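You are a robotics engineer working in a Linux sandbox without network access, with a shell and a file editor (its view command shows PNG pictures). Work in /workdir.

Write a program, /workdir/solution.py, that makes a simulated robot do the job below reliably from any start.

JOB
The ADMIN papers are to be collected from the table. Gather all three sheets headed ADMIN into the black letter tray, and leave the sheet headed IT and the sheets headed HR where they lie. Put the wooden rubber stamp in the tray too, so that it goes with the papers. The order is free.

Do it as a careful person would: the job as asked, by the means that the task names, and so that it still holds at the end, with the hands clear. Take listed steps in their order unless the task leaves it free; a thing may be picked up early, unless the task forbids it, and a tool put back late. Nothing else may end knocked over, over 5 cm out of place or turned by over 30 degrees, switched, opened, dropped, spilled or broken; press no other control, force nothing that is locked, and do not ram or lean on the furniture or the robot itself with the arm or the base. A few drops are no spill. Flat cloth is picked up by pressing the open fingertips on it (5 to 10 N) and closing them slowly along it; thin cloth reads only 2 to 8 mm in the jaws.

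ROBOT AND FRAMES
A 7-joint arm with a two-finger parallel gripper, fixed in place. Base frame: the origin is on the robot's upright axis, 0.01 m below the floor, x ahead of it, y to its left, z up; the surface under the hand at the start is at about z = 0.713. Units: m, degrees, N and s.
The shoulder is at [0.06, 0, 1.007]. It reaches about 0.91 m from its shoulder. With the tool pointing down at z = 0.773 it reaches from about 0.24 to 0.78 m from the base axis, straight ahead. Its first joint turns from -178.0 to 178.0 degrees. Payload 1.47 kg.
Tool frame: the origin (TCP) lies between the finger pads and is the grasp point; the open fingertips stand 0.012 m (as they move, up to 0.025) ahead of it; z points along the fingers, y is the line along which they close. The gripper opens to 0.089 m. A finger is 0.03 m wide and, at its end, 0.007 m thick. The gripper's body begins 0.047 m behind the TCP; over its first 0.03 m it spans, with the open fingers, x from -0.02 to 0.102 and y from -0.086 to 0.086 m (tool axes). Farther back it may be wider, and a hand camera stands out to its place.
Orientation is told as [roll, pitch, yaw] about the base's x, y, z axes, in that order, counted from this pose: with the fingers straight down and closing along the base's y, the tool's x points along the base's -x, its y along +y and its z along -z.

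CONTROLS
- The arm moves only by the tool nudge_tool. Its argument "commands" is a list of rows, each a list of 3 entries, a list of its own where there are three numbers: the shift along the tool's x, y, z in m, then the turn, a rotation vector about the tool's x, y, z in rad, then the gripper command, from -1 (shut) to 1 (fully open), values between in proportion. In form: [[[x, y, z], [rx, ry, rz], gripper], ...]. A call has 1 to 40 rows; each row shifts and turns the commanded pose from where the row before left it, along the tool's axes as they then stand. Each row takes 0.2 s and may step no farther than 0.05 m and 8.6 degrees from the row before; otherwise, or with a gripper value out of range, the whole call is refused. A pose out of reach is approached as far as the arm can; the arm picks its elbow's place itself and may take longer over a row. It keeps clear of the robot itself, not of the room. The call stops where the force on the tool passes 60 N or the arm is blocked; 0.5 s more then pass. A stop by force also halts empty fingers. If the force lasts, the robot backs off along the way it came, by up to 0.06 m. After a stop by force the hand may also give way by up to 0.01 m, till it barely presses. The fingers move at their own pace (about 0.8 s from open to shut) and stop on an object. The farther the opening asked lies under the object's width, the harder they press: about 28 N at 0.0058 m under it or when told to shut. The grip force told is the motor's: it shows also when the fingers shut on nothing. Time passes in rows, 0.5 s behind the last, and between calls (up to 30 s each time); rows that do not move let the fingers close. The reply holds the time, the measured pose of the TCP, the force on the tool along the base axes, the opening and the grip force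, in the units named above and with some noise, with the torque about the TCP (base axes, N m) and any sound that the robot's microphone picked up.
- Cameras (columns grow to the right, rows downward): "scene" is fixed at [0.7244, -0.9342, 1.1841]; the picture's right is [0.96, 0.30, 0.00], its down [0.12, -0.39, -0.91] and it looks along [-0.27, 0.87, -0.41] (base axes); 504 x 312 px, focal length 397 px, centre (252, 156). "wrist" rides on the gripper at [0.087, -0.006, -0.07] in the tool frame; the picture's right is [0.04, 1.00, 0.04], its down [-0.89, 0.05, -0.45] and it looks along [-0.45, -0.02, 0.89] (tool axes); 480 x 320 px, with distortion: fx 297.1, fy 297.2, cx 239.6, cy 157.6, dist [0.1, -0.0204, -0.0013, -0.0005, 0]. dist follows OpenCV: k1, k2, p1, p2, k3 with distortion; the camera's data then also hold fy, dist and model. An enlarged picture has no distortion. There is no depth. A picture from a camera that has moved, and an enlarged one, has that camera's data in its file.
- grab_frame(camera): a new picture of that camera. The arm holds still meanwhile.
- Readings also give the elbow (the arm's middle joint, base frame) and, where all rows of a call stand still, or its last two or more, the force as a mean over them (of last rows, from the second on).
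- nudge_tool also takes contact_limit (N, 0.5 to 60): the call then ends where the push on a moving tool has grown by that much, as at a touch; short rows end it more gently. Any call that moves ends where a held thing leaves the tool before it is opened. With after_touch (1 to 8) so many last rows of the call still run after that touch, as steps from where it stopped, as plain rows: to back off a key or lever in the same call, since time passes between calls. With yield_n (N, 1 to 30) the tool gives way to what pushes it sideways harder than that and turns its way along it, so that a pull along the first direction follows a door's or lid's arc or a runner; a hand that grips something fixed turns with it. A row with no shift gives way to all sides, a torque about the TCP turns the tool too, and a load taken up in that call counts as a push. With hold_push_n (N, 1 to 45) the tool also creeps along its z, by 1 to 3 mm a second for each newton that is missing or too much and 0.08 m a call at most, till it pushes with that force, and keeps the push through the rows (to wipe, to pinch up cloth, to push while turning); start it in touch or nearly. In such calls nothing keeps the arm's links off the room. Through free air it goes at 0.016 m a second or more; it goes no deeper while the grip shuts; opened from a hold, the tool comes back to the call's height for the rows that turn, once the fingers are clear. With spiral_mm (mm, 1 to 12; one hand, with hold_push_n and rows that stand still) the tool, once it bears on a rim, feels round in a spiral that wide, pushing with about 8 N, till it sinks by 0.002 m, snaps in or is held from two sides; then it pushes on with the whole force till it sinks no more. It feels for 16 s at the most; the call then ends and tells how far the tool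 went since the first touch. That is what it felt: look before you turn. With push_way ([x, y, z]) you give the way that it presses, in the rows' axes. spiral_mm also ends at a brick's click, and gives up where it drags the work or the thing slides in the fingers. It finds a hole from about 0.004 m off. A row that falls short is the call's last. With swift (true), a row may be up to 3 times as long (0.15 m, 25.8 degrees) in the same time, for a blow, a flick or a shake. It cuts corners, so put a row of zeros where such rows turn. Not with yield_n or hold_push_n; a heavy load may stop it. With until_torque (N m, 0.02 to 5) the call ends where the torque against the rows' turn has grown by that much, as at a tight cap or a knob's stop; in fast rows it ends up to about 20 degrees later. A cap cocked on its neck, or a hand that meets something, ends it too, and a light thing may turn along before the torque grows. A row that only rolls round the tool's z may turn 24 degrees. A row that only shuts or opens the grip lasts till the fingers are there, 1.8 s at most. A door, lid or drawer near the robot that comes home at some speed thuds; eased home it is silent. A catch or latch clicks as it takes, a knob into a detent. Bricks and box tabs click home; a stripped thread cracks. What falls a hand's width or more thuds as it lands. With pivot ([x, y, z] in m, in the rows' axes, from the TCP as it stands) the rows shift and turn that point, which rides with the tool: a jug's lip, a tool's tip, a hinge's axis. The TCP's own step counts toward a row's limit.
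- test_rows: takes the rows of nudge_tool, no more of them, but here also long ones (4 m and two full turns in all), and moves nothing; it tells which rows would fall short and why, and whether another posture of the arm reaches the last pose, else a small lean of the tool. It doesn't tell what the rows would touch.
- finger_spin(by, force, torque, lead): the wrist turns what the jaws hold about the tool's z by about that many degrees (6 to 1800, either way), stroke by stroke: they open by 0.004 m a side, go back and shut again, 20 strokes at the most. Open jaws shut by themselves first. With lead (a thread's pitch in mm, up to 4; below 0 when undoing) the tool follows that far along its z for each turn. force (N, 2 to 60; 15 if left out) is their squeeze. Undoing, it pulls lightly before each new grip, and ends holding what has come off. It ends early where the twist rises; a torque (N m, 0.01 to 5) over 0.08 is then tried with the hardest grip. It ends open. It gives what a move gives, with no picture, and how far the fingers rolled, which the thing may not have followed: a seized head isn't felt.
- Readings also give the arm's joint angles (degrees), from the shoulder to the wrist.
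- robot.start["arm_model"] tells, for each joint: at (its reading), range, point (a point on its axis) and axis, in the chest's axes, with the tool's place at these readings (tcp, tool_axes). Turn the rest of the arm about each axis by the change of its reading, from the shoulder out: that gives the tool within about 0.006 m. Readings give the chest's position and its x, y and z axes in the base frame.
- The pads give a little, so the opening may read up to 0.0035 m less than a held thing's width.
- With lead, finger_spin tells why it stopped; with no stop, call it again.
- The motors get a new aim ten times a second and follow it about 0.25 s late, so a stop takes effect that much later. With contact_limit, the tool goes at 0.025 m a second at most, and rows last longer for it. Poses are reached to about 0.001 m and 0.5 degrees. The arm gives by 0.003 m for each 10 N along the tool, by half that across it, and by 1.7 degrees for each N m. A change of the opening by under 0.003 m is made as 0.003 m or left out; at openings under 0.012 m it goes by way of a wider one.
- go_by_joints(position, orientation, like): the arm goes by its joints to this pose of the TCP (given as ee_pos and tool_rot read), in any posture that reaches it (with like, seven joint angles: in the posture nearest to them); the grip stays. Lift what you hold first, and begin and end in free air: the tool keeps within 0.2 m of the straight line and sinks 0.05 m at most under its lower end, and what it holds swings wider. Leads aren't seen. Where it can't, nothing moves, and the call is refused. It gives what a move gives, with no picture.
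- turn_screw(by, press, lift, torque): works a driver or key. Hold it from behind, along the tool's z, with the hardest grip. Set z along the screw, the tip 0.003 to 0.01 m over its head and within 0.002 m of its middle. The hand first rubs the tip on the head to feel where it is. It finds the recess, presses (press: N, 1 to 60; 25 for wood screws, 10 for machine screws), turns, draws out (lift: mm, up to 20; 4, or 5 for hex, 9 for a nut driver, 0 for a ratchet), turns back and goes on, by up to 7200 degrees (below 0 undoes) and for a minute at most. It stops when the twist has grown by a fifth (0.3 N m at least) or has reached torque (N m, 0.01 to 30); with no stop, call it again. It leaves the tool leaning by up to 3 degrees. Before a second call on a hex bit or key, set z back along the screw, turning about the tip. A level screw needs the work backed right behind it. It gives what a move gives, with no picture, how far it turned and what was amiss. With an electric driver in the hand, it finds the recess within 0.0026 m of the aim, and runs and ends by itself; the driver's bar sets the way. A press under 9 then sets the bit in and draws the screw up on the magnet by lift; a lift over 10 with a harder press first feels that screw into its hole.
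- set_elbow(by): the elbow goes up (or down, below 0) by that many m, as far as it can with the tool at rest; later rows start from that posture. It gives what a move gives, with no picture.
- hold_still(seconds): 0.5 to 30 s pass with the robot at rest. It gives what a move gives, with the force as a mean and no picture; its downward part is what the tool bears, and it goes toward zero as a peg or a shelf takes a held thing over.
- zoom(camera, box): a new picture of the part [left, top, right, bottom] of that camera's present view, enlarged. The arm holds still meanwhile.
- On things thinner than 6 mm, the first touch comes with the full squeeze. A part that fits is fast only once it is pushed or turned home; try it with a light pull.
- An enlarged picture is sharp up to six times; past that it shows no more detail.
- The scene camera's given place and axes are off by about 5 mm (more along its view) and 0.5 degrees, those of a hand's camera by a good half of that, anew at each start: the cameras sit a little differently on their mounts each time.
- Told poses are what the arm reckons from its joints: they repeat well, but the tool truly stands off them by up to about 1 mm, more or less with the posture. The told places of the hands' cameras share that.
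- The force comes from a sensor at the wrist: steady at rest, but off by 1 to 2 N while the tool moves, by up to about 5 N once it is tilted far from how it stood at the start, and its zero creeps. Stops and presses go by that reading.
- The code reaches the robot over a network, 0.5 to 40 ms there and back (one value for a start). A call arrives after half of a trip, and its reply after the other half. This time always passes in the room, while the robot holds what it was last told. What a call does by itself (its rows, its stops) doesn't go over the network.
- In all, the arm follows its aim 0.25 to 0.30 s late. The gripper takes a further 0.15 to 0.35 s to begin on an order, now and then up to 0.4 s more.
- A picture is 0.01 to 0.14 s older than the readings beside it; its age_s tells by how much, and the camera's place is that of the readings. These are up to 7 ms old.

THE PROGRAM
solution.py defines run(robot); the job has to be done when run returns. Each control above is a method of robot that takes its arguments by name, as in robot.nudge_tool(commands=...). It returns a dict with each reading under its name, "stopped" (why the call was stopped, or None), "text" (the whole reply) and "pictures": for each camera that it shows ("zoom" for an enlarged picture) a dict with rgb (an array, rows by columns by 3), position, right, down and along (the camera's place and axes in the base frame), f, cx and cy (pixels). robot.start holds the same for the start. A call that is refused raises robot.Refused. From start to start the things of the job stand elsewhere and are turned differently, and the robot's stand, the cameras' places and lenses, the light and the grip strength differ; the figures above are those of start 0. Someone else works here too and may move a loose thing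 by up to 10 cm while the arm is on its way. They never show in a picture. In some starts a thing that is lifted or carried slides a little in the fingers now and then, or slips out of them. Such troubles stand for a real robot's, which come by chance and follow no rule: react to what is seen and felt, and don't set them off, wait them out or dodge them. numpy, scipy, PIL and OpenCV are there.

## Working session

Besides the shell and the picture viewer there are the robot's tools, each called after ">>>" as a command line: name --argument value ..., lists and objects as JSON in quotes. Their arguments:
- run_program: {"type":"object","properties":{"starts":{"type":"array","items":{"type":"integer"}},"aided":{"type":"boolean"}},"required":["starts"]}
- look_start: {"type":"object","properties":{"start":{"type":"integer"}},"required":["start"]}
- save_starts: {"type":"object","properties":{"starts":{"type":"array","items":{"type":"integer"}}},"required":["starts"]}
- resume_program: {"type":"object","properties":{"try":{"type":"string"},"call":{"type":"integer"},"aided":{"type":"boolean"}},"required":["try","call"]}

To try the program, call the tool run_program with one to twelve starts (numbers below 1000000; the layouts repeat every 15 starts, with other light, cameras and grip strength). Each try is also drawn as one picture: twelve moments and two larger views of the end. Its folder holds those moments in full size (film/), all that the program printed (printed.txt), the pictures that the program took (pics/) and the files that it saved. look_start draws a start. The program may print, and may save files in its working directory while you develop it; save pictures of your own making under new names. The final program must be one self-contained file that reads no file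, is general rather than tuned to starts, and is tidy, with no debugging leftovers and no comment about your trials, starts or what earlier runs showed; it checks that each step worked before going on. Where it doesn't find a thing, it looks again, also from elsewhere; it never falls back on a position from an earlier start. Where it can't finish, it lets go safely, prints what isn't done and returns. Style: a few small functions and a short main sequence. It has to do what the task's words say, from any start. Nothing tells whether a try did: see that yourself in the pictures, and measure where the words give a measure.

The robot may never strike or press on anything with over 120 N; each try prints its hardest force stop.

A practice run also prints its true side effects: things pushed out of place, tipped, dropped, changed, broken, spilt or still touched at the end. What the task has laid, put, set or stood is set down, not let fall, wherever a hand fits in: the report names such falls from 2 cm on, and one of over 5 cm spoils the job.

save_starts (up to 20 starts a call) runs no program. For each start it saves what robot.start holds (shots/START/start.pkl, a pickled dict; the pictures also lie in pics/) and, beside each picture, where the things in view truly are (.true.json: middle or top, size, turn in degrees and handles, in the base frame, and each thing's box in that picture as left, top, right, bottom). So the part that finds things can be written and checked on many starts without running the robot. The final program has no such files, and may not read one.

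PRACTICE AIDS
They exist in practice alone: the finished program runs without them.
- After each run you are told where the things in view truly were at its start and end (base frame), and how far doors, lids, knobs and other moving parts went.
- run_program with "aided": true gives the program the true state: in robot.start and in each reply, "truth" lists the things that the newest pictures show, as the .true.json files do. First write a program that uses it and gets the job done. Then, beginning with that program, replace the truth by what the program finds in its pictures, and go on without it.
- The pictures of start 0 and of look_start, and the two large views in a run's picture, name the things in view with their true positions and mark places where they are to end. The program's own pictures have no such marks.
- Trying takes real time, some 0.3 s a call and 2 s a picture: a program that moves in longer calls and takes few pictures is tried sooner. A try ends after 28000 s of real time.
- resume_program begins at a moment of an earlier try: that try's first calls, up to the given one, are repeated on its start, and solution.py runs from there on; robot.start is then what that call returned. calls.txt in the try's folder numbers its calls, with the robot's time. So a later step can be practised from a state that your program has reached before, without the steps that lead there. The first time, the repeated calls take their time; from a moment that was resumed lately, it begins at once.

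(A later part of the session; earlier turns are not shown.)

```bash
cd /workdir && cat dev/main.py
```

```text
"""Gather the three ADMIN sheets and the rubber stamp into the letter tray.

The hand's camera finds everything from above. A sheet is pinched up across its middle, so
that it hangs like a tent and spreads out again as it is lowered. The stamp goes on top.
"""
from itertools import cycle, product
from typing import Callable, NamedTuple

import cv2
import numpy as np
from scipy import ndimage
from scipy.optimize import least_squares
from scipy.spatial.transform import Rotation

UP = np.array([0.0, 0.0, 1.0])
TOOL_DOWN = np.diag([-1.0, 1.0, -1.0])

# The robot (m).
SHOULDER = np.array([0.06, 0.0, 1.007])
ARM_SPAN, HAND_LENGTH, WRIST_OFFSET, REACH = 0.643, 0.247, 0.076, 0.88
FULL_OPEN, TIP_LENGTH, FINGER_ROOM = 0.089, 0.025, 0.022

# The things: plausible widths (m), and proportions as multiples of the width.
SHEET_COUNT = 3
SHEET_WIDTHS, SHEET_LENGTH = np.arange(0.18, 0.245, 0.004), 1.414
TRAY_WIDTHS, TRAY_LENGTH, TRAY_HEIGHT = np.arange(0.208, 0.33, 0.004), 1.35, 0.255
KNOB_RADIUS, KNOB_HEIGHT = 0.016, 0.061

# Handling: openings of the jaws, and heights over the table (m).
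GRASP_OPEN, PINCH_OPEN, EMPTY = 0.06, 0.05, 0.0006
TRAVEL_HEIGHT, LOW_GRASP = 0.28, 0.028

PIXEL = 0.002  # m, of the maps in which outlines are fitted
ATTEMPTS = 8


class Setback(Exception):
    """A step did not go as it should."""


# ---------------------------------------------------------------- geometry

def turn_z(angle):
    return Rotation.from_rotvec(angle * UP).as_matrix()


def polar(point):
    """Bearing and level distance of a point from the shoulder."""
    x, y, _ = point - SHOULDER
    return np.arctan2(y, x), np.hypot(x, y)


def from_polar(bearing, distance, z):
    return at_height(SHOULDER + distance * turn_z(bearing)[:, 0], z)


def at_height(point, z):
    return np.array([point[0], point[1], z])


def apart(one, other):
    return np.linalg.norm((one - other)[:2])


def reach_to(point):
    return apart(point, SHOULDER)


class Rect(NamedTuple):
    """A level rectangle; yaw is the direction of its width."""
    centre: np.ndarray
    yaw: float
    width: float
    length: float

    def point(self, across, along):
        axes = turn_z(self.yaw)
        return (self.centre + np.multiply.outer(across, axes[:, 0])
                + np.multiply.outer(along, axes[:, 1]))

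    def grid(self, pixel):
        """Points that cover it, ordered like a picture taken from above."""
        across = np.arange(-self.width / 2, self.width / 2, pixel)
        along = np.arange(self.length / 2, -self.length / 2, -pixel)
        return self.point(*np.meshgrid(across, along))

    def outside(self, points):
        """How far points lie beyond its border; below zero within it."""
        local = abs((points - self.centre) @ turn_z(self.yaw))
        return np.maximum(local[..., 0] - self.width / 2, local[..., 1] - self.length / 2)


class Knob(NamedTuple):
    """The stamp's knob; yaw is the direction to its foot if the stamp lies, else None."""
    centre: np.ndarray
    yaw: float | None


def hand_yaw(thing):
    """The yaw at which the jaws close across a thing's yaw, with the camera on the far side."""
    least = polar(thing.centre)[0] + np.pi / 2
    return least + (thing.yaw - least) % np.pi


def finger_room(tray, point, yaw):
    """How far from the tray the line stays along which the jaws close on a point."""
    return tray.outside(Rect(point, yaw, 0, 0).point(0, np.linspace(-0.055, 0.055, 12))).min()


def reaching_pose(target, yaw, offset=(0, 0, 0), pitch=0.0):
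    """Pose that puts a point of the tool's frame on target, leaning only as reach demands."""
    bearing = polar(target)[0]
    pitched = TOOL_DOWN @ Rotation.from_euler("y", pitch).as_matrix()
    for lean in np.arange(0, 1.0, 0.005):
        axes = Rotation.from_euler("ZYZ", [bearing, -lean, yaw - bearing]).as_matrix() @ pitched
        point = target - axes @ offset
        flange = point - HAND_LENGTH * axes[:, 2] - SHOULDER
        aside = np.linalg.norm(np.cross(flange, axes[:, 2])) - WRIST_OFFSET
        if np.hypot(aside, flange @ axes[:, 2]) < ARM_SPAN:
            break
    return point, axes


def polar_pose(point, axes):
    """A pose as bearing, distance, height, roll and two tilts, all told from the shoulder."""
    bearing, distance = polar(point)
    roll, *tilts = Rotation.from_matrix(turn_z(-bearing) @ axes @ TOOL_DOWN).as_euler("zxy")
    return np.array([bearing, distance, point[2], roll % (2 * np.pi), *tilts])


# ---------------------------------------------------------------- the arm

class Arm:
    """The robot, with the pose and the opening that it was last told, and its lost grips."""

    def __init__(self, robot):
        self.robot, self.reading = robot, robot.start
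        self.point, self.axes = self.measured()
        self.opening, self.misses = FULL_OPEN, 0

    def measured(self):
        turn = Rotation.from_euler("xyz", self.reading["tool_rot"], degrees=True)
        return np.array(self.reading["ee_pos"]), turn.as_matrix() @ TOOL_DOWN

    def holds(self):
        return self.opening == 0 and self.reading["opening"] > EMPTY

    def row_to(self, point, axes, opening):
        shift = self.axes.T @ (point - self.point)
        turn = Rotation.from_matrix(self.axes.T @ axes).as_rotvec()
        self.point, self.axes, self.opening = point, axes, opening
        return [shift.tolist(), turn.tolist(), float(2 * opening / FULL_OPEN - 1)]

    def send(self, rows, **options):
        """Run rows; where the tool stays short of their end, go on from where it is."""
        for first in range(0, len(rows), 40):
            self.reading = self.robot.nudge_tool(commands=rows[first:first + 40], **options)
            if self.reading["stopped"]:
                break
        point, axes = self.measured()
        self.point = np.where(abs(point - self.point) > 0.003, point, self.point)
        if Rotation.from_matrix(axes.T @ self.axes).magnitude() > 0.025:
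            self.axes = axes

    def rows_to(self, point, axes, step):
        """Rows that lead round the shoulder to a pose, within the range of the wrist's roll."""
        start, end = polar_pose(self.point, self.axes), polar_pose(point, axes)
        roll = np.pi - np.radians(self.reading["joint angles"][6])
        start[3] += 2 * np.pi * np.round((roll - start[3]) / (2 * np.pi))
        change = end - start
        length = np.linalg.norm(change[:3] * [max(start[1], end[1]), 1, 1])
        turn = abs(change[0]) + abs(change[3]) + np.linalg.norm(change[4:])
        rows = []
        for pose in np.linspace(start, end, int(max(length / step, turn / 0.14)) + 2)[1:]:
            turned = turn_z(pose[0]) @ Rotation.from_euler("zxy", pose[3:]).as_matrix()
            rows.append(self.row_to(from_polar(*pose[:3]), turned @ TOOL_DOWN, self.opening))
        return rows

    def move(self, point, axes, step=0.03):
        """Go to a pose through free air, with whatever the jaws were shut on."""
        self.send(self.rows_to(point, axes, step))
        slipped = "left the tool" in str(self.reading["stopped"])
        if self.opening == 0 and (slipped or not self.holds()):
            self.misses += 1
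            raise Setback("the grip is lost")
        if np.linalg.norm(self.point - point) > 0.015:
            raise Setback(f"the arm stopped short: {self.reading['stopped']}")

    def rise(self, z):
        """Go up to a height at least, without turning."""
        if self.point[2] < z - 0.01:
            bearing, _, _, roll, *_ = polar_pose(self.point, self.axes)
            self.move(*reaching_pose(at_height(self.point, z), bearing + roll), step=0.025)

    def swing(self, point, axes):
        """Go to a high pose by the joints, which keeps the elbow up."""
        bearing, _, _, roll, *_ = np.degrees(polar_pose(point, axes)).tolist()
        angles = Rotation.from_matrix(axes @ TOOL_DOWN).as_euler("xyz", degrees=True)
        try:
            self.reading = self.robot.go_by_joints(
                position=point.tolist(), orientation=angles.tolist(),
                like=[bearing, 10, 0, 80, 0, 70, 180 - roll])
            self.point, self.axes = self.measured() if self.reading["stopped"] else (point, axes)
        except self.robot.Refused:
            self.send(self.rows_to(point, axes, 0.04))

    def feel_down(self, z):
        """Sink gently to a height, and tell whether a touch ended that early."""
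        self.send(self.rows_to(at_height(self.point, z), self.axes, 0.003), contact_limit=3)
        return bool(self.reading["stopped"])

    def jaws(self, opening, rows=1, **options):
        openings = np.linspace(self.opening, opening, rows + 1)[1:]
        self.send([self.row_to(self.point, self.axes, each) for each in openings], **options)


# ---------------------------------------------------------------- pictures

class View:
    """A picture with its camera.

    Its colours are brightness, redness and blueness, on a logarithmic scale and told against
    a reference, which is the table's colour. They are NaN where nothing is seen.
    """

    def __init__(self, picture, reference=0.0):
        smooth = cv2.GaussianBlur(np.float32(picture["rgb"]), (0, 0), 0.8)
        red, green, blue = np.moveaxis(np.log(smooth + 4), -1, 0)
        self.colours = np.dstack([green, red - green, blue - (red + green) / 2])
        self.colours -= reference
        self.picture = picture
        self.correct(np.zeros(6))

    def correct(self, error):
        """Apply a shift and a turn, in the camera's own axes, to its told pose."""
        told = np.column_stack([self.picture[key] for key in ("right", "down", "along")])
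        self.position = self.picture["position"] + told @ error[:3]
        self.axes = told @ Rotation.from_rotvec(error[3:]).as_matrix()
        return self

    def pixels(self, points):
        local = (points - self.position) @ self.axes
        x, y = np.clip(np.moveaxis(local, -1, 0)[:2] / np.maximum(local[..., 2], 1e-3), -1.5, 1.5)
        k1, k2, p1, p2, k3 = self.picture.get("dist", np.zeros(5))
        r2 = x * x + y * y
        gain = 1 + r2 * (k1 + r2 * (k2 + r2 * k3))
        u = x * gain + 2 * p1 * x * y + p2 * (r2 + 2 * x * x)
        v = y * gain + 2 * p2 * x * y + p1 * (r2 + 2 * y * y)
        focal = [self.picture["f"], self.picture.get("fy", self.picture["f"])]
        return np.stack([u, v], -1) * focal + [self.picture["cx"], self.picture["cy"]]

    def hide(self, corners):
        """Mark what lies behind a convex body as unseen."""
        outline = cv2.convexHull(np.int32(self.pixels(corners)))
        cv2.fillConvexPoly(self.colours, outline, (np.nan,) * 3)

    def at(self, grid):
        """Colours seen at a grid of points."""
        return cv2.remap(self.colours, np.float32(self.pixels(grid)), None,
                         cv2.INTER_LINEAR, borderValue=(np.nan,) * 3)


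def table_colour(views):
    """The colour of the table, which is the yellowest large surface."""
    colours = np.concatenate([view.colours.reshape(-1, 3) for view in views])
    colour = np.nanpercentile(colours, 10, axis=0)
    for _ in range(3):
        colour = np.median(colours[abs(colours[:, 2] - colour[2]) < 0.1], axis=0)
    return colour


def is_table(colours):
    return (abs(colours) < [0.8, 0.07, 0.15]).all(-1)


def is_clearly_table(colours):
    return is_table(2 * colours)


def is_paper(colours):
    return (colours[..., 0] > -0.6) & (colours[..., 2] > 0.17)


def is_black(colours):
    return colours[..., 0] < -0.9


def is_wood(colours):
    bright, red, blue = np.moveaxis(colours, -1, 0)
    return (bright > -2) & (red - 0.25 * blue > 0.09) & (red < 0.5) & (blue < 0.15)


def is_clutter(colours):
    return ~(is_table(colours) | is_paper(colours) | is_wood(colours))


class Kind(NamedTuple):
    """How a thing shows in the overview, and from how far it is then measured."""
    name: str
    colour: Callable
    share: float  # of the views that have to agree on the colour
    radius: float
    distance: float


TRAY = Kind("tray", is_black, share=0.5, radius=0.055, distance=0.57)
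SHEET = Kind("ADMIN sheet", is_paper, share=1, radius=0.07, distance=0.58)
STAMP = Kind("stamp", is_wood, share=1, radius=0.007, distance=0.43)


def agreed(views, grid, colour, share=1, least=1):
    """Grid points that have a colour in a share of the views that see them."""
    colours = np.array([view.at(grid) for view in views])
    seen = ~np.isnan(colours[..., 0])
    return (colour(colours) & seen).sum(0) >= np.maximum(share * seen.sum(0), least)


def table_height(views, area):
    """The height, near that of the area, at which the views agree best on where paper lies."""
    def mismatch(z):
        colours = np.array([view.at(area.grid(0.008) + z * UP) for view in views])
        paper = np.where(np.isnan(colours[..., 0]), np.nan, is_paper(colours))
        return np.nanmean(abs(np.diff(paper, axis=0)))
    return area.centre[2] + min(np.arange(-0.16, 0.16, 0.004), key=mismatch)


def calibrate(views, centre):
    """The camera's mounting error and the table's height, from views all round some paper."""
    grid = Rect(centre, 0, 0.55, 0.55).grid(0.003)
    spread = np.array([0.003] * 3 + [0.005] * 3 + [0.01])

    def paper(view, errors):
        colours = view.correct(errors[:6]).at(grid + errors[6] * UP)
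        tint = np.clip(colours[..., 2] / 0.2 - 0.35, 0, 1)
        return cv2.GaussianBlur(np.where(colours[..., 0] > -0.7, tint, np.nan), (7, 7), 1.5)

    def residuals(scaled):
        maps = np.array([paper(view, spread * scaled) for view in views])
        return np.append(np.nan_to_num(maps[:-1] - maps[-1]), 0.7 * scaled)

    def slopes(scaled):
        return np.transpose([(residuals(scaled + step) - residuals(scaled - step)) / 0.2
                             for step in 0.1 * np.eye(7)])

    found = spread * least_squares(residuals, np.zeros(7), slopes, max_nfev=12).x
    return found[:6], centre[2] + found[6]


# ---------------------------------------------------------------- shapes

def grown(mask, pixels):
    return ndimage.distance_transform_edt(~mask) <= pixels if mask.any() else mask


def shrunk(mask, pixels):
    return ~grown(~mask, pixels)


def border(mask):
    return mask & ~ndimage.minimum_filter(mask, 3)


def patches(mask):
    labels, count = ndimage.label(mask)
    return [labels == label + 1 for label in range(count)]


def hull(mask):
    filled = np.uint8(mask)
    if mask.any():
        cv2.fillConvexPoly(filled, cv2.convexHull(cv2.findNonZero(filled)), 1)
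    return filled > 0


def snap(rect, points):
    """Shift, turn and scale a rectangle onto the points that lie near its border."""
    points = points[abs(rect.outside(points)) < 0.005]

    def changed(by):
        return Rect(rect.centre + [by[0], by[1], 0], rect.yaw + 8 * by[2],
                    rect.width * (1 + 8 * by[3]), rect.length * (1 + 8 * by[3]))
    return changed(least_squares(lambda by: np.append(changed(by).outside(points), by),
                                 np.zeros(4), loss="soft_l1", f_scale=0.001).x)
< truncated lines 385-504 >
...)
    ends = strokes(np.pad(np.hstack([ink[4:70], np.rot90(ink, 2)[4:70]]), 10))

    def match(width, height, slant):
        scaled = cv2.resize(letters, (width, height), interpolation=cv2.INTER_AREA)
        model = strokes(ndimage.rotate(np.pad(scaled, [(9, 9), (4, 4)]), slant, reshape=False))
        energy = cv2.matchTemplate(ends ** 2, np.ones_like(model), cv2.TM_CCORR) + 0.05
        overlap = cv2.matchTemplate(ends, model / np.linalg.norm(model), cv2.TM_CCORR)
        return np.max(overlap / np.sqrt(energy))
    return max(match(*form) for form in product(range(57, 87, 3), (16, 20), range(-12, 13, 4)))


def covered(ink):
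    """Print in the side margins: only that of a sheet on top of this one reaches there."""
    marks = np.maximum(ink[50:-50] - 0.1, 0)
    return max(marks[:, 3:15].mean(), marks[:, -15:-3].mean())


def print_shift(before, after):
    """How far the print on a sheet has moved between two maps of its ink."""
    overlap = cv2.matchTemplate(np.pad(strokes(before), 100), strokes(after), cv2.TM_CCORR)
    return np.linalg.norm(np.subtract(cv2.minMaxLoc(overlap)[3], 100)) * 0.001


# ---------------------------------------------------------------- looking

class Desk:
    """Looks at the table, and keeps its height and where things were last seen on it."""

    def __init__(self, arm):
        camera = arm.robot.start["pictures"]["wrist"]
        self.arm = arm
        self.lens = arm.axes.T @ (camera["position"] - arm.point)
        self.gaze = arm.axes.T @ (camera["along"] - 0.07 * camera["down"])
        self.colour, self.error = np.zeros(3), np.zeros(6)
        self.z = arm.point[2] - 0.33  # rough, until it is measured
        self.view, self.overview, self.last_seen = None, [], {}
        self.first_bearings = cycle([-90, -100, -110])

    def area(self, height=0.0):
        return Rect(np.array([0.45, 0, self.z + height]), 0, 1.1, 1.9)

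    def glance(self):
        """A view from where the hand is, without its fingers."""
        arm = self.arm
        picture = arm.robot.grab_frame(camera="wrist")["pictures"]["wrist"]
        view = View(picture, self.colour).correct(self.error)
        tip = 0.014 if arm.opening == FULL_OPEN else TIP_LENGTH
        for side in (1, -1):
            sideways = side * (arm.opening / 2 + np.array([-0.003, 0.024]))
            finger = np.array(list(product((-0.02, 0.019), sideways, (-0.04, tip))))
            view.hide(arm.point + finger @ arm.axes.T)
        return view

    def look(self, spot, distance, roll=None, slant=0.0):
        """A view of a spot on the table, from straight above unless a slant is given."""
        bearing, radius = polar(spot)
        roll = roll or (np.pi if radius > 0.42 else np.pi / 2)
        pitch = np.arctan2(-self.gaze[0], self.gaze[2]) + slant
        self.arm.swing(*reaching_pose(at_height(spot, self.z), bearing + roll,
                                      self.lens + distance * self.gaze, pitch))
        self.view = self.glance()
        return self.view

    def read(self, sheet):
        """The ink on a sheet of the present view, from an enlarged picture."""
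        pixels = self.view.pixels(sheet.grid(0.005)).reshape(-1, 2)
        size = np.array(self.view.colours.shape[1::-1])
        half = size * min((np.ptp(pixels, axis=0) / size).max() * 0.55, 0.5)
        middle = np.clip(pixels.mean(0), half, size - half)
        box = np.int32([*(middle - half), *(middle + half)]).tolist()
        picture = self.arm.robot.zoom(camera="wrist", box=box)["pictures"]["zoom"]
        return ink_on(View(picture).correct(self.error), sheet)

    def survey(self, bearings):
        self.overview = [self.look(from_polar(bearing, 0.57, self.z), 0.68, slant=0.15)
                         for bearing in np.radians(bearings)]

    def measure(self):
        """Learn the table's colour and height, and how the camera truly sits on the hand."""
        self.arm.rise(self.z + 0.43)
        self.survey(range(60, -81, -35))
        colour = table_colour(self.overview)
        self.colour += colour
        for view in self.overview:
            view.colours -= colour
        self.z = table_height(self.overview, self.area())
        paper = next(self.search(SHEET), None)
        if paper is None:
            raise Setback("no paper is to be seen")
        views = [self.look(paper, 0.5, roll, -0.4) for roll in np.radians([60, 300])]
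        self.error, self.z = calibrate(self.overview + views + [self.look(paper, 0.56)], paper)

    def bare_table(self, grid):
        """Where the overview shows the table top."""
        bare = agreed(self.overview, grid, is_clearly_table, share=0.5)
        return max(patches(shrunk(bare, 2)), key=np.sum, default=bare)

    def spots(self, kind):
        """Where the overview shows patches of a kind on the table, the nearest first."""
        grid = self.area().grid(0.004)
        found = shrunk(grown(agreed(self.overview, grid, kind.colour, kind.share), 2), 2)
        found = ndimage.binary_fill_holes(found & hull(self.bare_table(grid)))
        spots = [grid[core].mean(0) for core in patches(shrunk(found, kind.radius / 0.004))]
        return sorted((spot for spot in spots if reach_to(spot) < REACH), key=reach_to)

    def search(self, kind):
        """Places to look for a thing: where it was seen last, then those of a new overview."""
        yield from [self.last_seen[kind]] if kind in self.last_seen else self.spots(kind)
        self.survey(range(next(self.first_bearings), 91, 30))
        yield from self.spots(kind)

    def find(self, kind, detect):
        """Search for a thing, and measure it from straight above."""
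        for spot in self.search(kind):
            for _ in range(3):
                spot = at_height(spot, self.z)
                thing = detect(self.look(spot, kind.distance), spot)
                if thing is None:
                    break
                if apart(thing.centre, spot) < 0.02 + kind.radius / 2:
                    self.last_seen[kind] = thing.centre
                    return thing
                spot = thing.centre
        raise Setback(f"no {kind.name} is to be seen")

    def find_sheet(self, tray):
        """The uppermost ADMIN sheet outside the tray."""
        def uppermost(view, near):
            inks = [(self.read(sheet), sheet) for sheet in sheets_in(view, near)
                    if tray.outside(sheet.centre) > 0]
            inks.sort(key=lambda pair: covered(pair[0]))
            return next((sheet for ink, sheet in inks if heading_match(ink, "ADMIN") > 0.58), None)
        return self.find(SHEET, uppermost)

    def clear_yaw(self, knob, tray):
        """The yaw that keeps the hand's camera off tall things, and its fingers off the tray."""
        grid = np.vstack([Rect(at_height(knob, self.z + height), 0, 0.5, 0.5).grid(0.004)
                          for height in np.arange(0.09, 0.25, 0.02)])
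        tall = grid[shrunk(agreed(self.overview, grid, is_clutter, least=2), 1)]
        tall = tall[tray.outside(tall) > 0.04]

        def crowding(yaw):
            to_camera = np.linalg.norm((tall - knob + 0.1 * turn_z(yaw)[:, 0])[:, :2], axis=1)
            return (max(FINGER_ROOM - finger_room(tray, knob, yaw), 0),
                    np.exp(-to_camera / 0.02).sum(), abs(yaw - polar(knob)[0] - np.pi))
        turns = np.radians(range(0, 180, 15))
        return min((hand_yaw(Knob(knob, tray.yaw + turn)) for turn in turns), key=crowding)

    def watch(self, tray):
        """A function that tells by the scene camera how much has changed round the tray since."""
        def colours():
            view = View(self.arm.robot.grab_frame(camera="scene")["pictures"]["scene"])
            view.hide(np.vstack([rim + 0.02 * UP, rim + 0.3 * UP]).reshape(-1, 3))
            return view.at(around) - np.nanmedian(view.at(table)[self.bare_table(table)], axis=0)

        def change():
            both = np.array([before, colours()])
            changed = (is_black(both) & is_table(both[::-1])).any(0)
            changed &= np.ptp(both[..., 0], axis=0) > 0.7
            return shrunk(changed, 1).mean()
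        table, rim = self.area().grid(0.004), tray.grid(0.01)
        around = Rect(at_height(tray.centre, self.z + 0.03), tray.yaw,
                      tray.width + 0.15, tray.length + 0.15).grid(PIXEL)
        before = colours()
        return change


# ---------------------------------------------------------------- the job

def hover(arm, desk, point, yaw, opening=GRASP_OPEN):
    """Come down to a point from above, with the jaws ready to grasp."""
    arm.swing(*reaching_pose(at_height(point, desk.z + TRAVEL_HEIGHT + 0.03), yaw))
    arm.opening = opening
    arm.move(*reaching_pose(point, yaw))


def let_go(arm, desk):
    """Set down by touch whatever the jaws hold, and lift the open hand clear."""
    if arm.holds():
        arm.feel_down(desk.z + LOW_GRASP)
    if arm.opening == 0:
        arm.jaws(GRASP_OPEN, 4)
    arm.rise(desk.z + TRAVEL_HEIGHT + 0.03)
    if arm.opening < FULL_OPEN:
        arm.jaws(FULL_OPEN)


def pinch_sheet(arm, desk, sheet):
    """Lift a sheet by a fold across its middle, which is made deeper after each lost grip."""
    ink = desk.read(sheet)
    opening = PINCH_OPEN + 0.005 * min(arm.misses, 4)
    hover(arm, desk, sheet.centre + 0.04 * UP, hand_yaw(sheet), opening)
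    if print_shift(ink, ink_on(desk.glance(), sheet)) > 0.012:
        raise Setback("the sheet has moved")
    if not arm.feel_down(desk.z):
        raise Setback("the fingers met nothing")
    arm.jaws(arm.opening, 3, hold_push_n=6)
    arm.jaws(0, 12, hold_push_n=6)
    arm.rise(desk.z + TRAVEL_HEIGHT)


def hang_over(arm, desk, spot, yaw, height):
    """Bring the hand to a height, with the lowest part of its sheet over a spot."""
    hang = np.clip(height - 0.04, TIP_LENGTH, 0.13)
    arm.move(*reaching_pose(at_height(spot, desk.z + height - hang), yaw, hang * UP),
             step=0.03 if height > 0.16 else 0.015)


def spread_sheet(arm, desk, place, pile=None):
    """Lay the hanging sheet down; on a pile, astride the pile's fold and just clear of it.

    The sheet moves a little along the place as it spreads: in the tray, away from the lip.
    """
    along, low = 0.0, 0.036
    if pile is not None:
        along, low = (pile.mean(0) - place.centre) @ turn_z(place.yaw)[:, 1] - 0.008, 0.054
    first, last = place.point(0, [along, max(along, 0.005)])
    for spot, height in (first, TRAVEL_HEIGHT), (first, 0.17), (first, 0.12), (last, low):
        hang_over(arm, desk, spot, hand_yaw(place), height)
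    arm.jaws(GRASP_OPEN + 0.01, 6)
    let_go(arm, desk)


def check_filed(desk, sheet):
    """See that the sheet has left the table, and that paper lies in the tray."""
    left = sheets_in(desk.look(sheet.centre, SHEET.distance), sheet.centre)
    if any(apart(other.centre, sheet.centre) < 0.015 for other in left):
        raise Setback("the sheet still lies on the table")
    tray = desk.find(TRAY, tray_in)
    if paper_in(desk.view, tray) is None:
        raise Setback("the sheet is not in the tray")


def file_sheet(arm, desk):
    """Move the uppermost ADMIN sheet into the tray."""
    tray = desk.find(TRAY, tray_in)
    pile, tray_change = paper_in(desk.view, tray), desk.watch(tray)
    sheet = desk.find_sheet(tray)
    pinch_sheet(arm, desk, sheet)
    hang_over(arm, desk, tray.centre, hand_yaw(tray), TRAVEL_HEIGHT)
    if tray_change() > 0.008:
        spread_sheet(arm, desk, sheet)
        raise Setback("the tray has moved")
    spread_sheet(arm, desk, tray, pile)
    check_filed(desk, sheet)


def slide_clear(arm, desk, knob, tray):
    """Draw the lying stamp away from the tray's wall, under the fingertips."""
    yaw = max(tray.yaw + np.radians([0, 90, 180, 270]),
              key=lambda yaw: tray.outside(knob + 0.02 * turn_z(yaw)[:, 0]))
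    away = turn_z(yaw)[:, 0]
    above = knob + 0.08 * UP + max(FINGER_ROOM - tray.outside(knob), 0) * away
    hover(arm, desk, above, hand_yaw(Knob(knob, yaw)), KNOB_RADIUS)
    if arm.feel_down(desk.z + LOW_GRASP) and arm.point[2] < tray.centre[2] + 0.015:
        arm.send(arm.rows_to(arm.point + 0.06 * away, arm.axes, 0.005), hold_push_n=4)


def file_stamp(arm, desk):
    """Stand the stamp on the sheets, in the nearer half of the tray."""
    tray = desk.find(TRAY, tray_in)
    tray_change = desk.watch(tray)
    stamp = desk.find(STAMP, stamp_in)
    knob = stamp.centre
    if tray.outside(knob) < -0.01:
        return
    yaw = desk.clear_yaw(knob, tray) if stamp.yaw is None else hand_yaw(stamp)
    if stamp.yaw is not None and finger_room(tray, knob, yaw) < FINGER_ROOM:
        slide_clear(arm, desk, knob, tray)
        raise Setback("the stamp lay against the tray")
    hover(arm, desk, knob + 0.07 * UP, yaw)
    if not shows_knob(desk.glance(), knob):
        raise Setback("the stamp has moved")
    if arm.feel_down(max(knob[2] - 0.005, desk.z + LOW_GRASP)) and arm.point[2] > knob[2] + 0.02:
        raise Setback("something is in the fingers' way")
    arm.jaws(0)
    arm.rise(tray.centre[2] + KNOB_HEIGHT + 0.03)
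    lifted = arm.point, arm.axes
    spot = min((tray.point(0, along) for along in (0.06, -0.06)), key=reach_to)
    yaw += polar(spot)[0] - polar(knob)[0]
    arm.move(*reaching_pose(at_height(spot, arm.point[2]), yaw))
    if tray_change() > 0.02:
        arm.move(*lifted)
        raise Setback("the tray has moved")
    arm.move(*reaching_pose(at_height(spot, desk.z + KNOB_HEIGHT + 0.04), yaw), step=0.02)
    let_go(arm, desk)
    desk.last_seen[STAMP] = spot
    if tray.outside(desk.find(STAMP, stamp_in).centre) > -0.01:
        raise Setback("the stamp is not in the tray")


def check_pile(arm, desk):
    """See that the sheets lie within the tray's rim."""
    tray = desk.find(TRAY, tray_in)
    pile = paper_in(desk.view, tray)
    if pile is None or tray.outside(pile).max() > 0.015:
        raise Setback("the paper does not lie within the tray")


def persist(step, arm, desk):
    """Try a step till it works, and tell whether it did."""
    for _ in range(ATTEMPTS):
        try:
            try:
                step(arm, desk)
                return True
            finally:
                let_go(arm, desk)
        except (Setback, arm.robot.Refused) as setback:
            print(f"Setback: {setback}.")
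    return False


def run(robot):
    arm = Arm(robot)
    desk = Desk(arm)
    if not persist(lambda *_: desk.measure(), arm, desk):
        print("Not done: the papers were not found, so nothing is in the tray.")
        return
    for filed in range(SHEET_COUNT):
        if not persist(file_sheet, arm, desk):
            print(f"Not done: {SHEET_COUNT - filed} of the ADMIN sheets.")
            break
    if not persist(file_stamp, arm, desk):
        print("Not done: the rubber stamp.")
    if not persist(check_pile, arm, desk):
        print("Not done: the sheets do not lie wholly within the tray.")
```

```bash
cd /workdir && ls dev && cat dev/mk.sh && cat dev/x11.py && cat dev/x10.py && cat dev/x8.py
```

```text
base.py
c1.py
c2.py
data.py
e1.py
e2.py
e3.py
e4.py
e5.py
ed.py
ends.py
ends2.py
h2.py
h3.py
h4.py
held.py
lays.py
main.py
main_013.py
main_014.py
main_018.py
main_020.py
main_021.py
main_022.py
mk.sh
mont.py
p1_arm.py
p2_see.py
rp.py
t1.py
t10.py
t11.py
t2.py
t3.py
t4.py
t5.py
t6.py
t7.py
t8.py
t9.py
tail.py
trace.py
v1.py
v2.py
v3.py
v4.py
x0.py
x1.py
x10.py
x11.py
x2.py
x3.py
x4.py
x5.py
x6.py
x7.py
x8.py
x9.py
zooms.py
cd /workdir; cat dev/main.py dev/tail.py $1 > solution.py; python -c "import solution"
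def _docs(r): return [t for t in r['truth'] if t['name']=='document']
def _run(robot):
    arm=Arm(robot); arm.opening=0
    r=robot.grab_frame(camera='scene'); z=arm.point[2]-0.025
    k=int(np.argmin([np.linalg.norm(t['centre']-arm.point) for t in _docs(r)]))
    def show(tag):
        h=_docs(robot.grab_frame(camera='scene'))[k]; c=np.int32(np.round((np.array(h['own_corners'])-arm.point)@arm.axes*1000))
        print(tag,'o %.4f apex %.0f y %s z %s'%(arm.reading['opening'],1000*(arm.point[2]-h['top_z']),c[:,1],c[:,2]))
    p0,a0=arm.point.copy(),arm.axes.copy(); show('pinched')
    if MODE=='lift':
        arm.move(p0+AMOUNT*UP,a0,step=0.025); show('lifted'); arm.move(p0+0.012*UP,a0,step=0.015); arm.feel_down(z); arm.jaws(0,3,hold_push_n=6)
    if MODE=='rock':
        n=AMOUNT//5
        arm.reading=robot.nudge_tool(commands=[[[0,0,0],[s*0.0873,0,0],-1] for s in [1]*n+[-1]*2*n+[1]*n],pivot=[0,0,0.025],hold_push_n=6)
    show('treated'); arm.rise(z+0.25); show('up')
MODE,AMOUNT='rock',25
def _rect(t):
    oc = np.array(t["own_corners"]); L = oc[3] - oc[0] + oc[2] - oc[1]; W = oc[1] - oc[0] + oc[2] - oc[3]
    return Rect(oc.mean(0), np.arctan2(L[1], L[0]) - np.pi / 2, np.linalg.norm(W) / 2, np.linalg.norm(L) / 2)
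def _docs(r): return [t for t in r['truth'] if t['name']=='document']
def _out(*a):
    with open('out.txt','a') as f: print(*a,file=f)
def _lay(t,tray):
    s=_rect(t); p=(s.centre-tray.centre)@turn_z(tray.yaw)*1000
    return '(%+3.0f %+3.0f %+3.0f° top%2.0f %3.0f%%)'%(*p[:2],(np.degrees(s.yaw-tray.yaw)+90)%180-90,1000*(t['top_z']-tray.centre[2]),100*t['lies_open'])
def _run(robot):
    arm=Arm(robot); desk=Desk(arm); desk.z=min(t['centre'][2] for t in _docs(robot.start))
    tt=[t for t in robot.start['truth'] if t['name']=='tray'][0]
    key=[516,560,607,674,721,608,711,741,692,681,205,529]; x=round(tt['top'][0]*1000)
    var=VARS[(key.index(x) if x in key else x)%len(VARS)]
    arm.rise(desk.z+0.33); pile=None
    for k in (1,0,2):
      for attempt in range(2):
        r=robot.grab_frame(camera='scene'); sheet=_rect(_docs(r)[k])
        tt=([t for t in r['truth'] if t['name']=='tray']+[tt])[0]
        tray=Rect(np.array(tt['top']),np.radians(tt['yaw']),*tt['size'])
        try:
            stage='lift'; _pinch(arm,desk,sheet,var); c=(np.array(_docs(robot.grab_frame(camera='scene'))[k]['own_corners'])-arm.point)@arm.axes; lost=1000*(sheet.length/2-abs(c[:,1].reshape(2,2).mean(1)))
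            arm.rise(desk.z+TRAVEL_HEIGHT); robot.grab_frame(camera='wrist'); stage='carry'
            hang_over(arm,desk,tray.centre,hand_yaw(tray),TRAVEL_HEIGHT); robot.grab_frame(camera='wrist')
            h=_docs(robot.grab_frame(camera='scene'))[k]; c=np.int32(np.round((np.array(h['own_corners'])-arm.point)@arm.axes*1000)); o=arm.reading['opening']
            stage='lay'; spread_sheet(arm,desk,tray,pile)
        except Setback as e:
            _out(var,k,'LOST',stage,e); let_go(arm,desk); arm.move(*reaching_pose(at_height(tray.centre,desk.z+0.33),hand_yaw(tray))); continue
        t=_docs(robot.grab_frame(camera='scene'))[k]; pile=np.array(t['own_corners'])+AIM*turn_z(tray.yaw)[:,1]
        _out(var,k,'L%.0f in %2.0f %2.0f'%(sheet.length*1000,*lost),'legs %3.0f %3.0f zmin %3d o %.1f'%(abs(c[:2,1].mean()),abs(c[2:,1].mean()),c[:,2].min(),o*1000),_lay(t,tray)); break
    _out(var,'END',*[_lay(_docs(r)[k],tray) for r in [robot.grab_frame(camera='scene')] for k in (1,0,2)])
def _pinch(arm,desk,sheet,var):
    hover(arm,desk,sheet.centre+0.04*UP,hand_yaw(sheet),var*sheet.length+0.005*arm.misses)
    arm.feel_down(desk.z); arm.jaws(arm.opening,3,hold_push_n=6); arm.jaws(0,12,hold_push_n=6)
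AIM=0.008
VARS=[0.195,0.215]
def _docs(r): return [t for t in r['truth'] if t['name']=='document']
def _run(robot):
    arm=Arm(robot); arm.opening=0; desk=None
    r=robot.grab_frame(camera='scene'); tt=[t for t in r['truth'] if t['name']=='tray'][0]
    tray=Rect(np.array(tt['top']),np.radians(tt['yaw']),*tt['size']); z=tray.centre[2]-0.003
    k=int(np.argmin([np.linalg.norm(t['centre']-arm.point) for t in _docs(r)]))
    def loc(t): return (np.array(t['own_corners'])-tray.centre)@turn_z(tray.yaw)*1000
    def held():
        h=_docs(robot.grab_frame(camera='scene'))[k]; c=np.int32(np.round((np.array(h['own_corners'])-arm.point)@arm.axes*1000)); return 'y %s z %s'%(c[:,1],c[:,2])
    if arm.point[2]<z+0.05:
        p0,a0=arm.point.copy(),arm.axes.copy()
        for tag in ('plain','press6','press20','rock15','rock30'):
            if tag!='plain':
                arm.move(p0+0.15*UP,a0); arm.move(p0+0.012*UP,a0,step=0.015); arm.feel_down(z)
                arm.jaws(0,5,hold_push_n=20 if tag=='press20' else 6)
            if 'rock' in tag:
                n=int(tag[4:])//5
                robot.nudge_tool(commands=[[[0,0,0],[s*0.0873,0,0],-1] for s in [1]*n+[-1]*2*n+[1]*n],pivot=[0,0,0.025],hold_push_n=6)
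            arm.rise(z+0.25); print(tag,held())
        return
    def show(tag):
        D=_docs(robot.grab_frame(camera='scene')); pile=[t for j,t in enumerate(D) if j!=k and tray.outside(np.array(t['centre']))<0]
        top=max(pile,key=lambda t:t['top_z']); c=loc(D[k])
        print('%8s tcp %+3.0f lean %+3.0f legs %s z %s open %.2f | pile %s ridge %.0f'%(tag,1000*(arm.point-tray.centre)@turn_z(tray.yaw)[:,1],np.degrees(np.arcsin(arm.axes[:,2]@turn_z(tray.yaw)[:,1])),np.int32(c[:,1]),np.int32(c[:,2]),D[k]['lies_open'],[int(loc(t)[:,1].mean()) for t in pile],1000*(top['top_z']-tray.centre[2])))
        return (loc(top)[:,1].mean()-c[:,1].mean())/1000
    class D: pass
    desk=D(); desk.z=z
    along=0
    for off in (0,0.01,-0.01,0.02,-0.02,0.03,-0.03):
        hang_over(arm,desk,tray.point(0,along),hand_yaw(tray),0.23); along+=show('hang')+off
        for h in (0.23,0.17,0.12,0.054): hang_over(arm,desk,tray.point(0,along),hand_yaw(tray),h)
        show('%+.0f'%(off*1000))
        for h in (0.12,0.17): hang_over(arm,desk,tray.point(0,along),hand_yaw(tray),h)
```

```bash
cd /workdir && sed -n 380,510p dev/main.py; cat dev/tail.py; ls; ls runs 2>/dev/null | tail -20
```

```text
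        return Rect(rect.centre + [by[0], by[1], 0], rect.yaw + 8 * by[2],
                    rect.width * (1 + 8 * by[3]), rect.length * (1 + 8 * by[3]))
    return changed(least_squares(lambda by: np.append(changed(by).outside(points), by),
                                 np.zeros(4), loss="soft_l1", f_scale=0.001).x)


def best_rectangle(area, edge, barred, widths, aspect):
    """The rectangle that follows the most edge and covers nothing barred, and that edge's length.

    edge and barred are maps on the grid of the square area.
    """
    def within(image, half, margin):
        return cv2.boxFilter(image, -1, (2 * (half + margin) + 1).tolist(), normalize=False,
                             borderType=cv2.BORDER_CONSTANT)
    size, best = len(edge), (-np.inf,)
    for degrees in range(180):
        turn = cv2.getRotationMatrix2D((size / 2, size / 2), -degrees, 1)
        gain, loss = (cv2.warpAffine(np.float32(image), turn, (size, size), borderValue=beyond)
                      for image, beyond in ((edge, 0), (barred, 1)))
        for width in widths:
            half = np.int32(np.round(np.array([1, aspect]) * width / 2 / PIXEL))
            _, peak, _, spot = cv2.minMaxLoc(within(gain, half, 1) - within(gain + loss, half, -2))
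            best = max(best, (peak, degrees, width, spot))
    peak, degrees, width, (column, row) = best
    rect = Rect(area.centre, np.radians(degrees), width, width * aspect)
    rect = rect._replace(centre=rect.point((column - size / 2) * PIXEL, (size / 2 - row) * PIXEL))
    return snap(rect, area.grid(PIXEL)[edge]), peak * PIXEL


def tray_in(view, near):
    """The tray's rim round a point on the table, or None; it runs from the lip to the back."""
    rim = 0.065
    area = Rect(near + rim * UP, 0, 0.7, 0.7)
    colours = view.at(area.grid(PIXEL))
    bodies = ndimage.binary_fill_holes(shrunk(grown(is_black(colours), 4), 4))
    edge = border(bodies)
    for body in patches(bodies):
        edge |= border(hull(body))  # bridges the end that is cut down to a low lip
    edge &= ~grown(np.isnan(colours[..., 0]), 3)
    barred = shrunk(is_table(colours), 15)
    rect, length = best_rectangle(area, edge, barred, TRAY_WIDTHS, TRAY_LENGTH)
    if length < 0.45:
        return None
    black = is_black(view.at(rect.grid(PIXEL)))
    yaw = rect.yaw if black[:6].sum() > black[-6:].sum() else rect.yaw + np.pi
    above = view.position[2] - near[2]
    scale = above / (above - rim + TRAY_HEIGHT * rect.width)
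    return Rect(view.position + scale * (rect.centre - view.position), yaw,
                scale * rect.width, scale * rect.length)


def sheets_in(view, near):
    """The sheets that make up the outline of the paper round a point on the table."""
    area = Rect(near, 0, 0.7, 0.7)
    colours = view.at(area.grid(PIXEL))
    paper = ndimage.binary_fill_holes(is_paper(colours))
    table = ndimage.binary_opening(is_table(colours) & ~paper, iterations=2)
    edge = border(paper) & grown(table, 4)
    barred = 0.3 * table + 0.02 * ~paper
    sheets, widths, least = [], SHEET_WIDTHS, 0.3
    while len(sheets) < 6:
        sheet, length = best_rectangle(area, edge, barred, widths, SHEET_LENGTH)
        if length < least:
            break
        sheets.append(sheet)
        edge &= abs(sheet.outside(area.grid(PIXEL))) > 0.003
        widths, least = [sheets[0].width], 0.1
    return sheets


def paper_in(view, tray):
    """Points of the paper that lies in the tray, with all of it that sticks out, or None."""
    pile = tray.centre - (TRAY_HEIGHT * tray.width - 0.015) * UP
    grid = Rect(pile, 0, 0.8, 0.8).grid(PIXEL)
    paper = ndimage.binary_opening(is_paper(view.at(grid)), iterations=4)
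    paper = ndimage.binary_propagation(paper & (tray.outside(grid) < -0.02), mask=paper)
    return grid[paper] if paper.sum() * PIXEL ** 2 > 0.4 * tray.width * tray.length else None


def wood_at(view, grid):
    """Solid patches of wood on a millimetre grid."""
    return grown(shrunk(ndimage.binary_fill_holes(grown(is_wood(view.at(grid)), 2)), 5), 3)


def shows_knob(view, centre):
    grid = Rect(centre, 0, 0.08, 0.08).grid(0.001)
    core = np.linalg.norm(grid - centre, axis=-1) < KNOB_RADIUS / 2
    return wood_at(view, grid)[core].mean() > 0.85


def stamp_in(view, near):
    """The stamp's knob round a point on the table, or None."""
    grid = Rect(near + 0.03 * UP, 0, 0.34, 0.34).grid(0.001)
    found = [(grid[patch].mean(0), patch) for patch in patches(wood_at(view, grid))]
    for middle, patch in sorted(found, key=lambda pair: apart(pair[0], near)):
        _, radius = cv2.minEnclosingCircle(cv2.findNonZero(np.uint8(patch)))
        if not (22 < radius < 60 and 550 < patch.sum() < 0.72 * np.pi * radius ** 2):
            continue
        if patch.sum() > max(0.89 * hull(patch).sum(), 0.45 * np.pi * radius ** 2):  # a block
            return Knob(at_height(middle, near[2] + KNOB_HEIGHT), None)
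        knob = grid[ndimage.maximum_position(ndimage.distance_transform_edt(patch))]
        x, y, _ = middle - knob
        return Knob(at_height(knob, near[2] + KNOB_RADIUS), np.arctan2(y, x))
    return None


# ---------------------------------------------------------------- print

def ink_on(view, sheet):
    """How much darker than blank paper each square millimetre of a sheet is."""
    bright = view.at(sheet.grid(0.001))[..., 0]
    ink = cv2.morphologyEx(np.nan_to_num(bright, nan=-1), cv2.MORPH_BLACKHAT, np.ones((13, 13)))
    return np.minimum(ink, 0.5) * ~np.isnan(bright)


def strokes(ink):
    return cv2.GaussianBlur(ink, (0, 0), 1.2) - cv2.GaussianBlur(ink, (0, 0), 8)


def heading_match(ink, word):
    """How well, up to 1, a word in capitals matches the writing at either end of a sheet."""
    letters = cv2.putText(np.zeros((100, 400), np.uint8), word, (10, 80),
                          cv2.FONT_HERSHEY_SIMPLEX, 2.5, 1)
    letters = np.float32(letters[ndimage.find_objects(letters)[0]])
    ends = strokes(np.pad(np.hstack([ink[4:70], np.rot90(ink, 2)[4:70]]), 10))

    def match(width, height, slant):
        scaled = cv2.resize(letters, (width, height), interpolation=cv2.INTER_AREA)
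        model = strokes(ndimage.rotate(np.pad(scaled, [(9, 9), (4, 4)]), slant, reshape=False))
        energy = cv2.matchTemplate(ends ** 2, np.ones_like(model), cv2.TM_CCORR) + 0.05
        overlap = cv2.matchTemplate(ends, model / np.linalg.norm(model), cv2.TM_CCORR)


# ======== development logging
import time as _time, pickle as _pickle, traceback as _tb, sys as _sys
_T0 = _time.time(); _SHOTS = []
np.set_printoptions(precision=4, suppress=True, linewidth=200)
def _log(*a):
    with open('log.txt', 'a') as f: print(f"[{_time.time()-_T0:5.0f}]", *a, file=f)
def _doc(t):
    oc = np.array(t["own_corners"]); L = oc[3] - oc[0] + oc[2] - oc[1]; W = oc[1] - oc[0] + oc[2] - oc[3]
    return f"doc {oc.mean(0)} top {t['top_z']} yaw {np.degrees(np.arctan2(L[1], L[0]))-90:.1f} w {np.linalg.norm(W)/2:.3f} l {np.linalg.norm(L)/2:.3f} open {t.get('lies_open')}"
class _Proxy:
    def __init__(s, robot): s.r = robot; s.start = robot.start; s.Refused = robot.Refused; s.n = 0; s.last = robot.start; s.seen = set()
    def __getattr__(s, name):
        def call(**kw):
            who = "/".join(f.name for f in _tb.extract_stack()[:-1] if f.filename == _tb.extract_stack()[-1].filename and f.name not in ("run", "persist", "send", "w", "<lambda>"))
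            try: r = getattr(s.r, name)(**kw)
            except s.r.Refused as e:
                _log("REFUSED", who, name, str(e)[:200]); raise
            s.n += 1
            if "ee_pos" in r:
                s.last = r
                _log(f"#{s.n} {who} n={len(kw.get('commands', []))} t={r['clock']} p={r['ee_pos']} r={r['tool_rot']} F={r.get('mean force', r['force'])} o={r['opening']} J={np.round(r['joint angles']).astype(int).tolist()}", ("STOP " + r['stopped'][:120]) if r['stopped'] else "", {k: v for k, v in r.items() if 'sound' in k or 'hear' in k} or '')
            else:
                _log(f"#{s.n} {who} {name} {kw} shot {len(_SHOTS)}")
                _SHOTS.append((who, dict(r, pose={k: s.last[k] for k in ("ee_pos", "tool_rot", "opening")})))
                for t in r.get("truth", []):
                    try: line = _doc(t) if t["name"] == "document" else f"{t['name']} {t.get('centre', t.get('top'))} yaw {t['yaw']} tilt {t.get('tilt')} {t['size']}" if t["name"] in ("rubber stamp", "tray") else None
                    except Exception: line = str(t)
                    if line and line not in s.seen: s.seen.add(line); _log("        TRUE", line)
            return r
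        return call
def _wrap(owner, name):
    f = owner[name] if isinstance(owner, dict) else getattr(owner, name)
    def w(*a, **k):
        r = f(*a, **k); _log("    ", name, "->", str(r).replace("np.float64", "").replace("array", "")); return r
    owner.__setitem__(name, w) if isinstance(owner, dict) else setattr(owner, name, w)
Rect.__repr__ = lambda r: f"R({r.centre} {None if r.yaw is None else round(float(np.degrees(r.yaw)),1)} {r.width:.3f})"
for _n in "table_height calibrate tray_in sheets_in stamp_in heading_match covered print_shift overhang".split():
    if _n in globals(): _wrap(globals(), _n)
for _n in "spots clear_yaw".split():
    if hasattr(Desk, _n): _wrap(Desk, _n)
_init = Setback.__init__
Setback.__init__ = lambda s, m: (_log("SETBACK", m), _init(s, m))[1]
_run = run
def run(robot):
    _SHOTS.append(("start", robot.start))
    try: _run(_Proxy(robot))
    except Exception: _log(_tb.format_exc()); raise
    finally: _pickle.dump(_SHOTS, open("shots.pkl", "wb"))
dev
pics
runs
shots
solution.py
start0
v
030_start9003
030_start9004
030_start9005
030_start9008
030_start9009
030_start9010
031_start9000
031_start9001
031_start9002
031_start9003
031_start9004
031_start9005
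031_start9006
031_start9007
031_start9008
031_start9009
031_start9010
031_start9011
032_start9010
033_start9008
```

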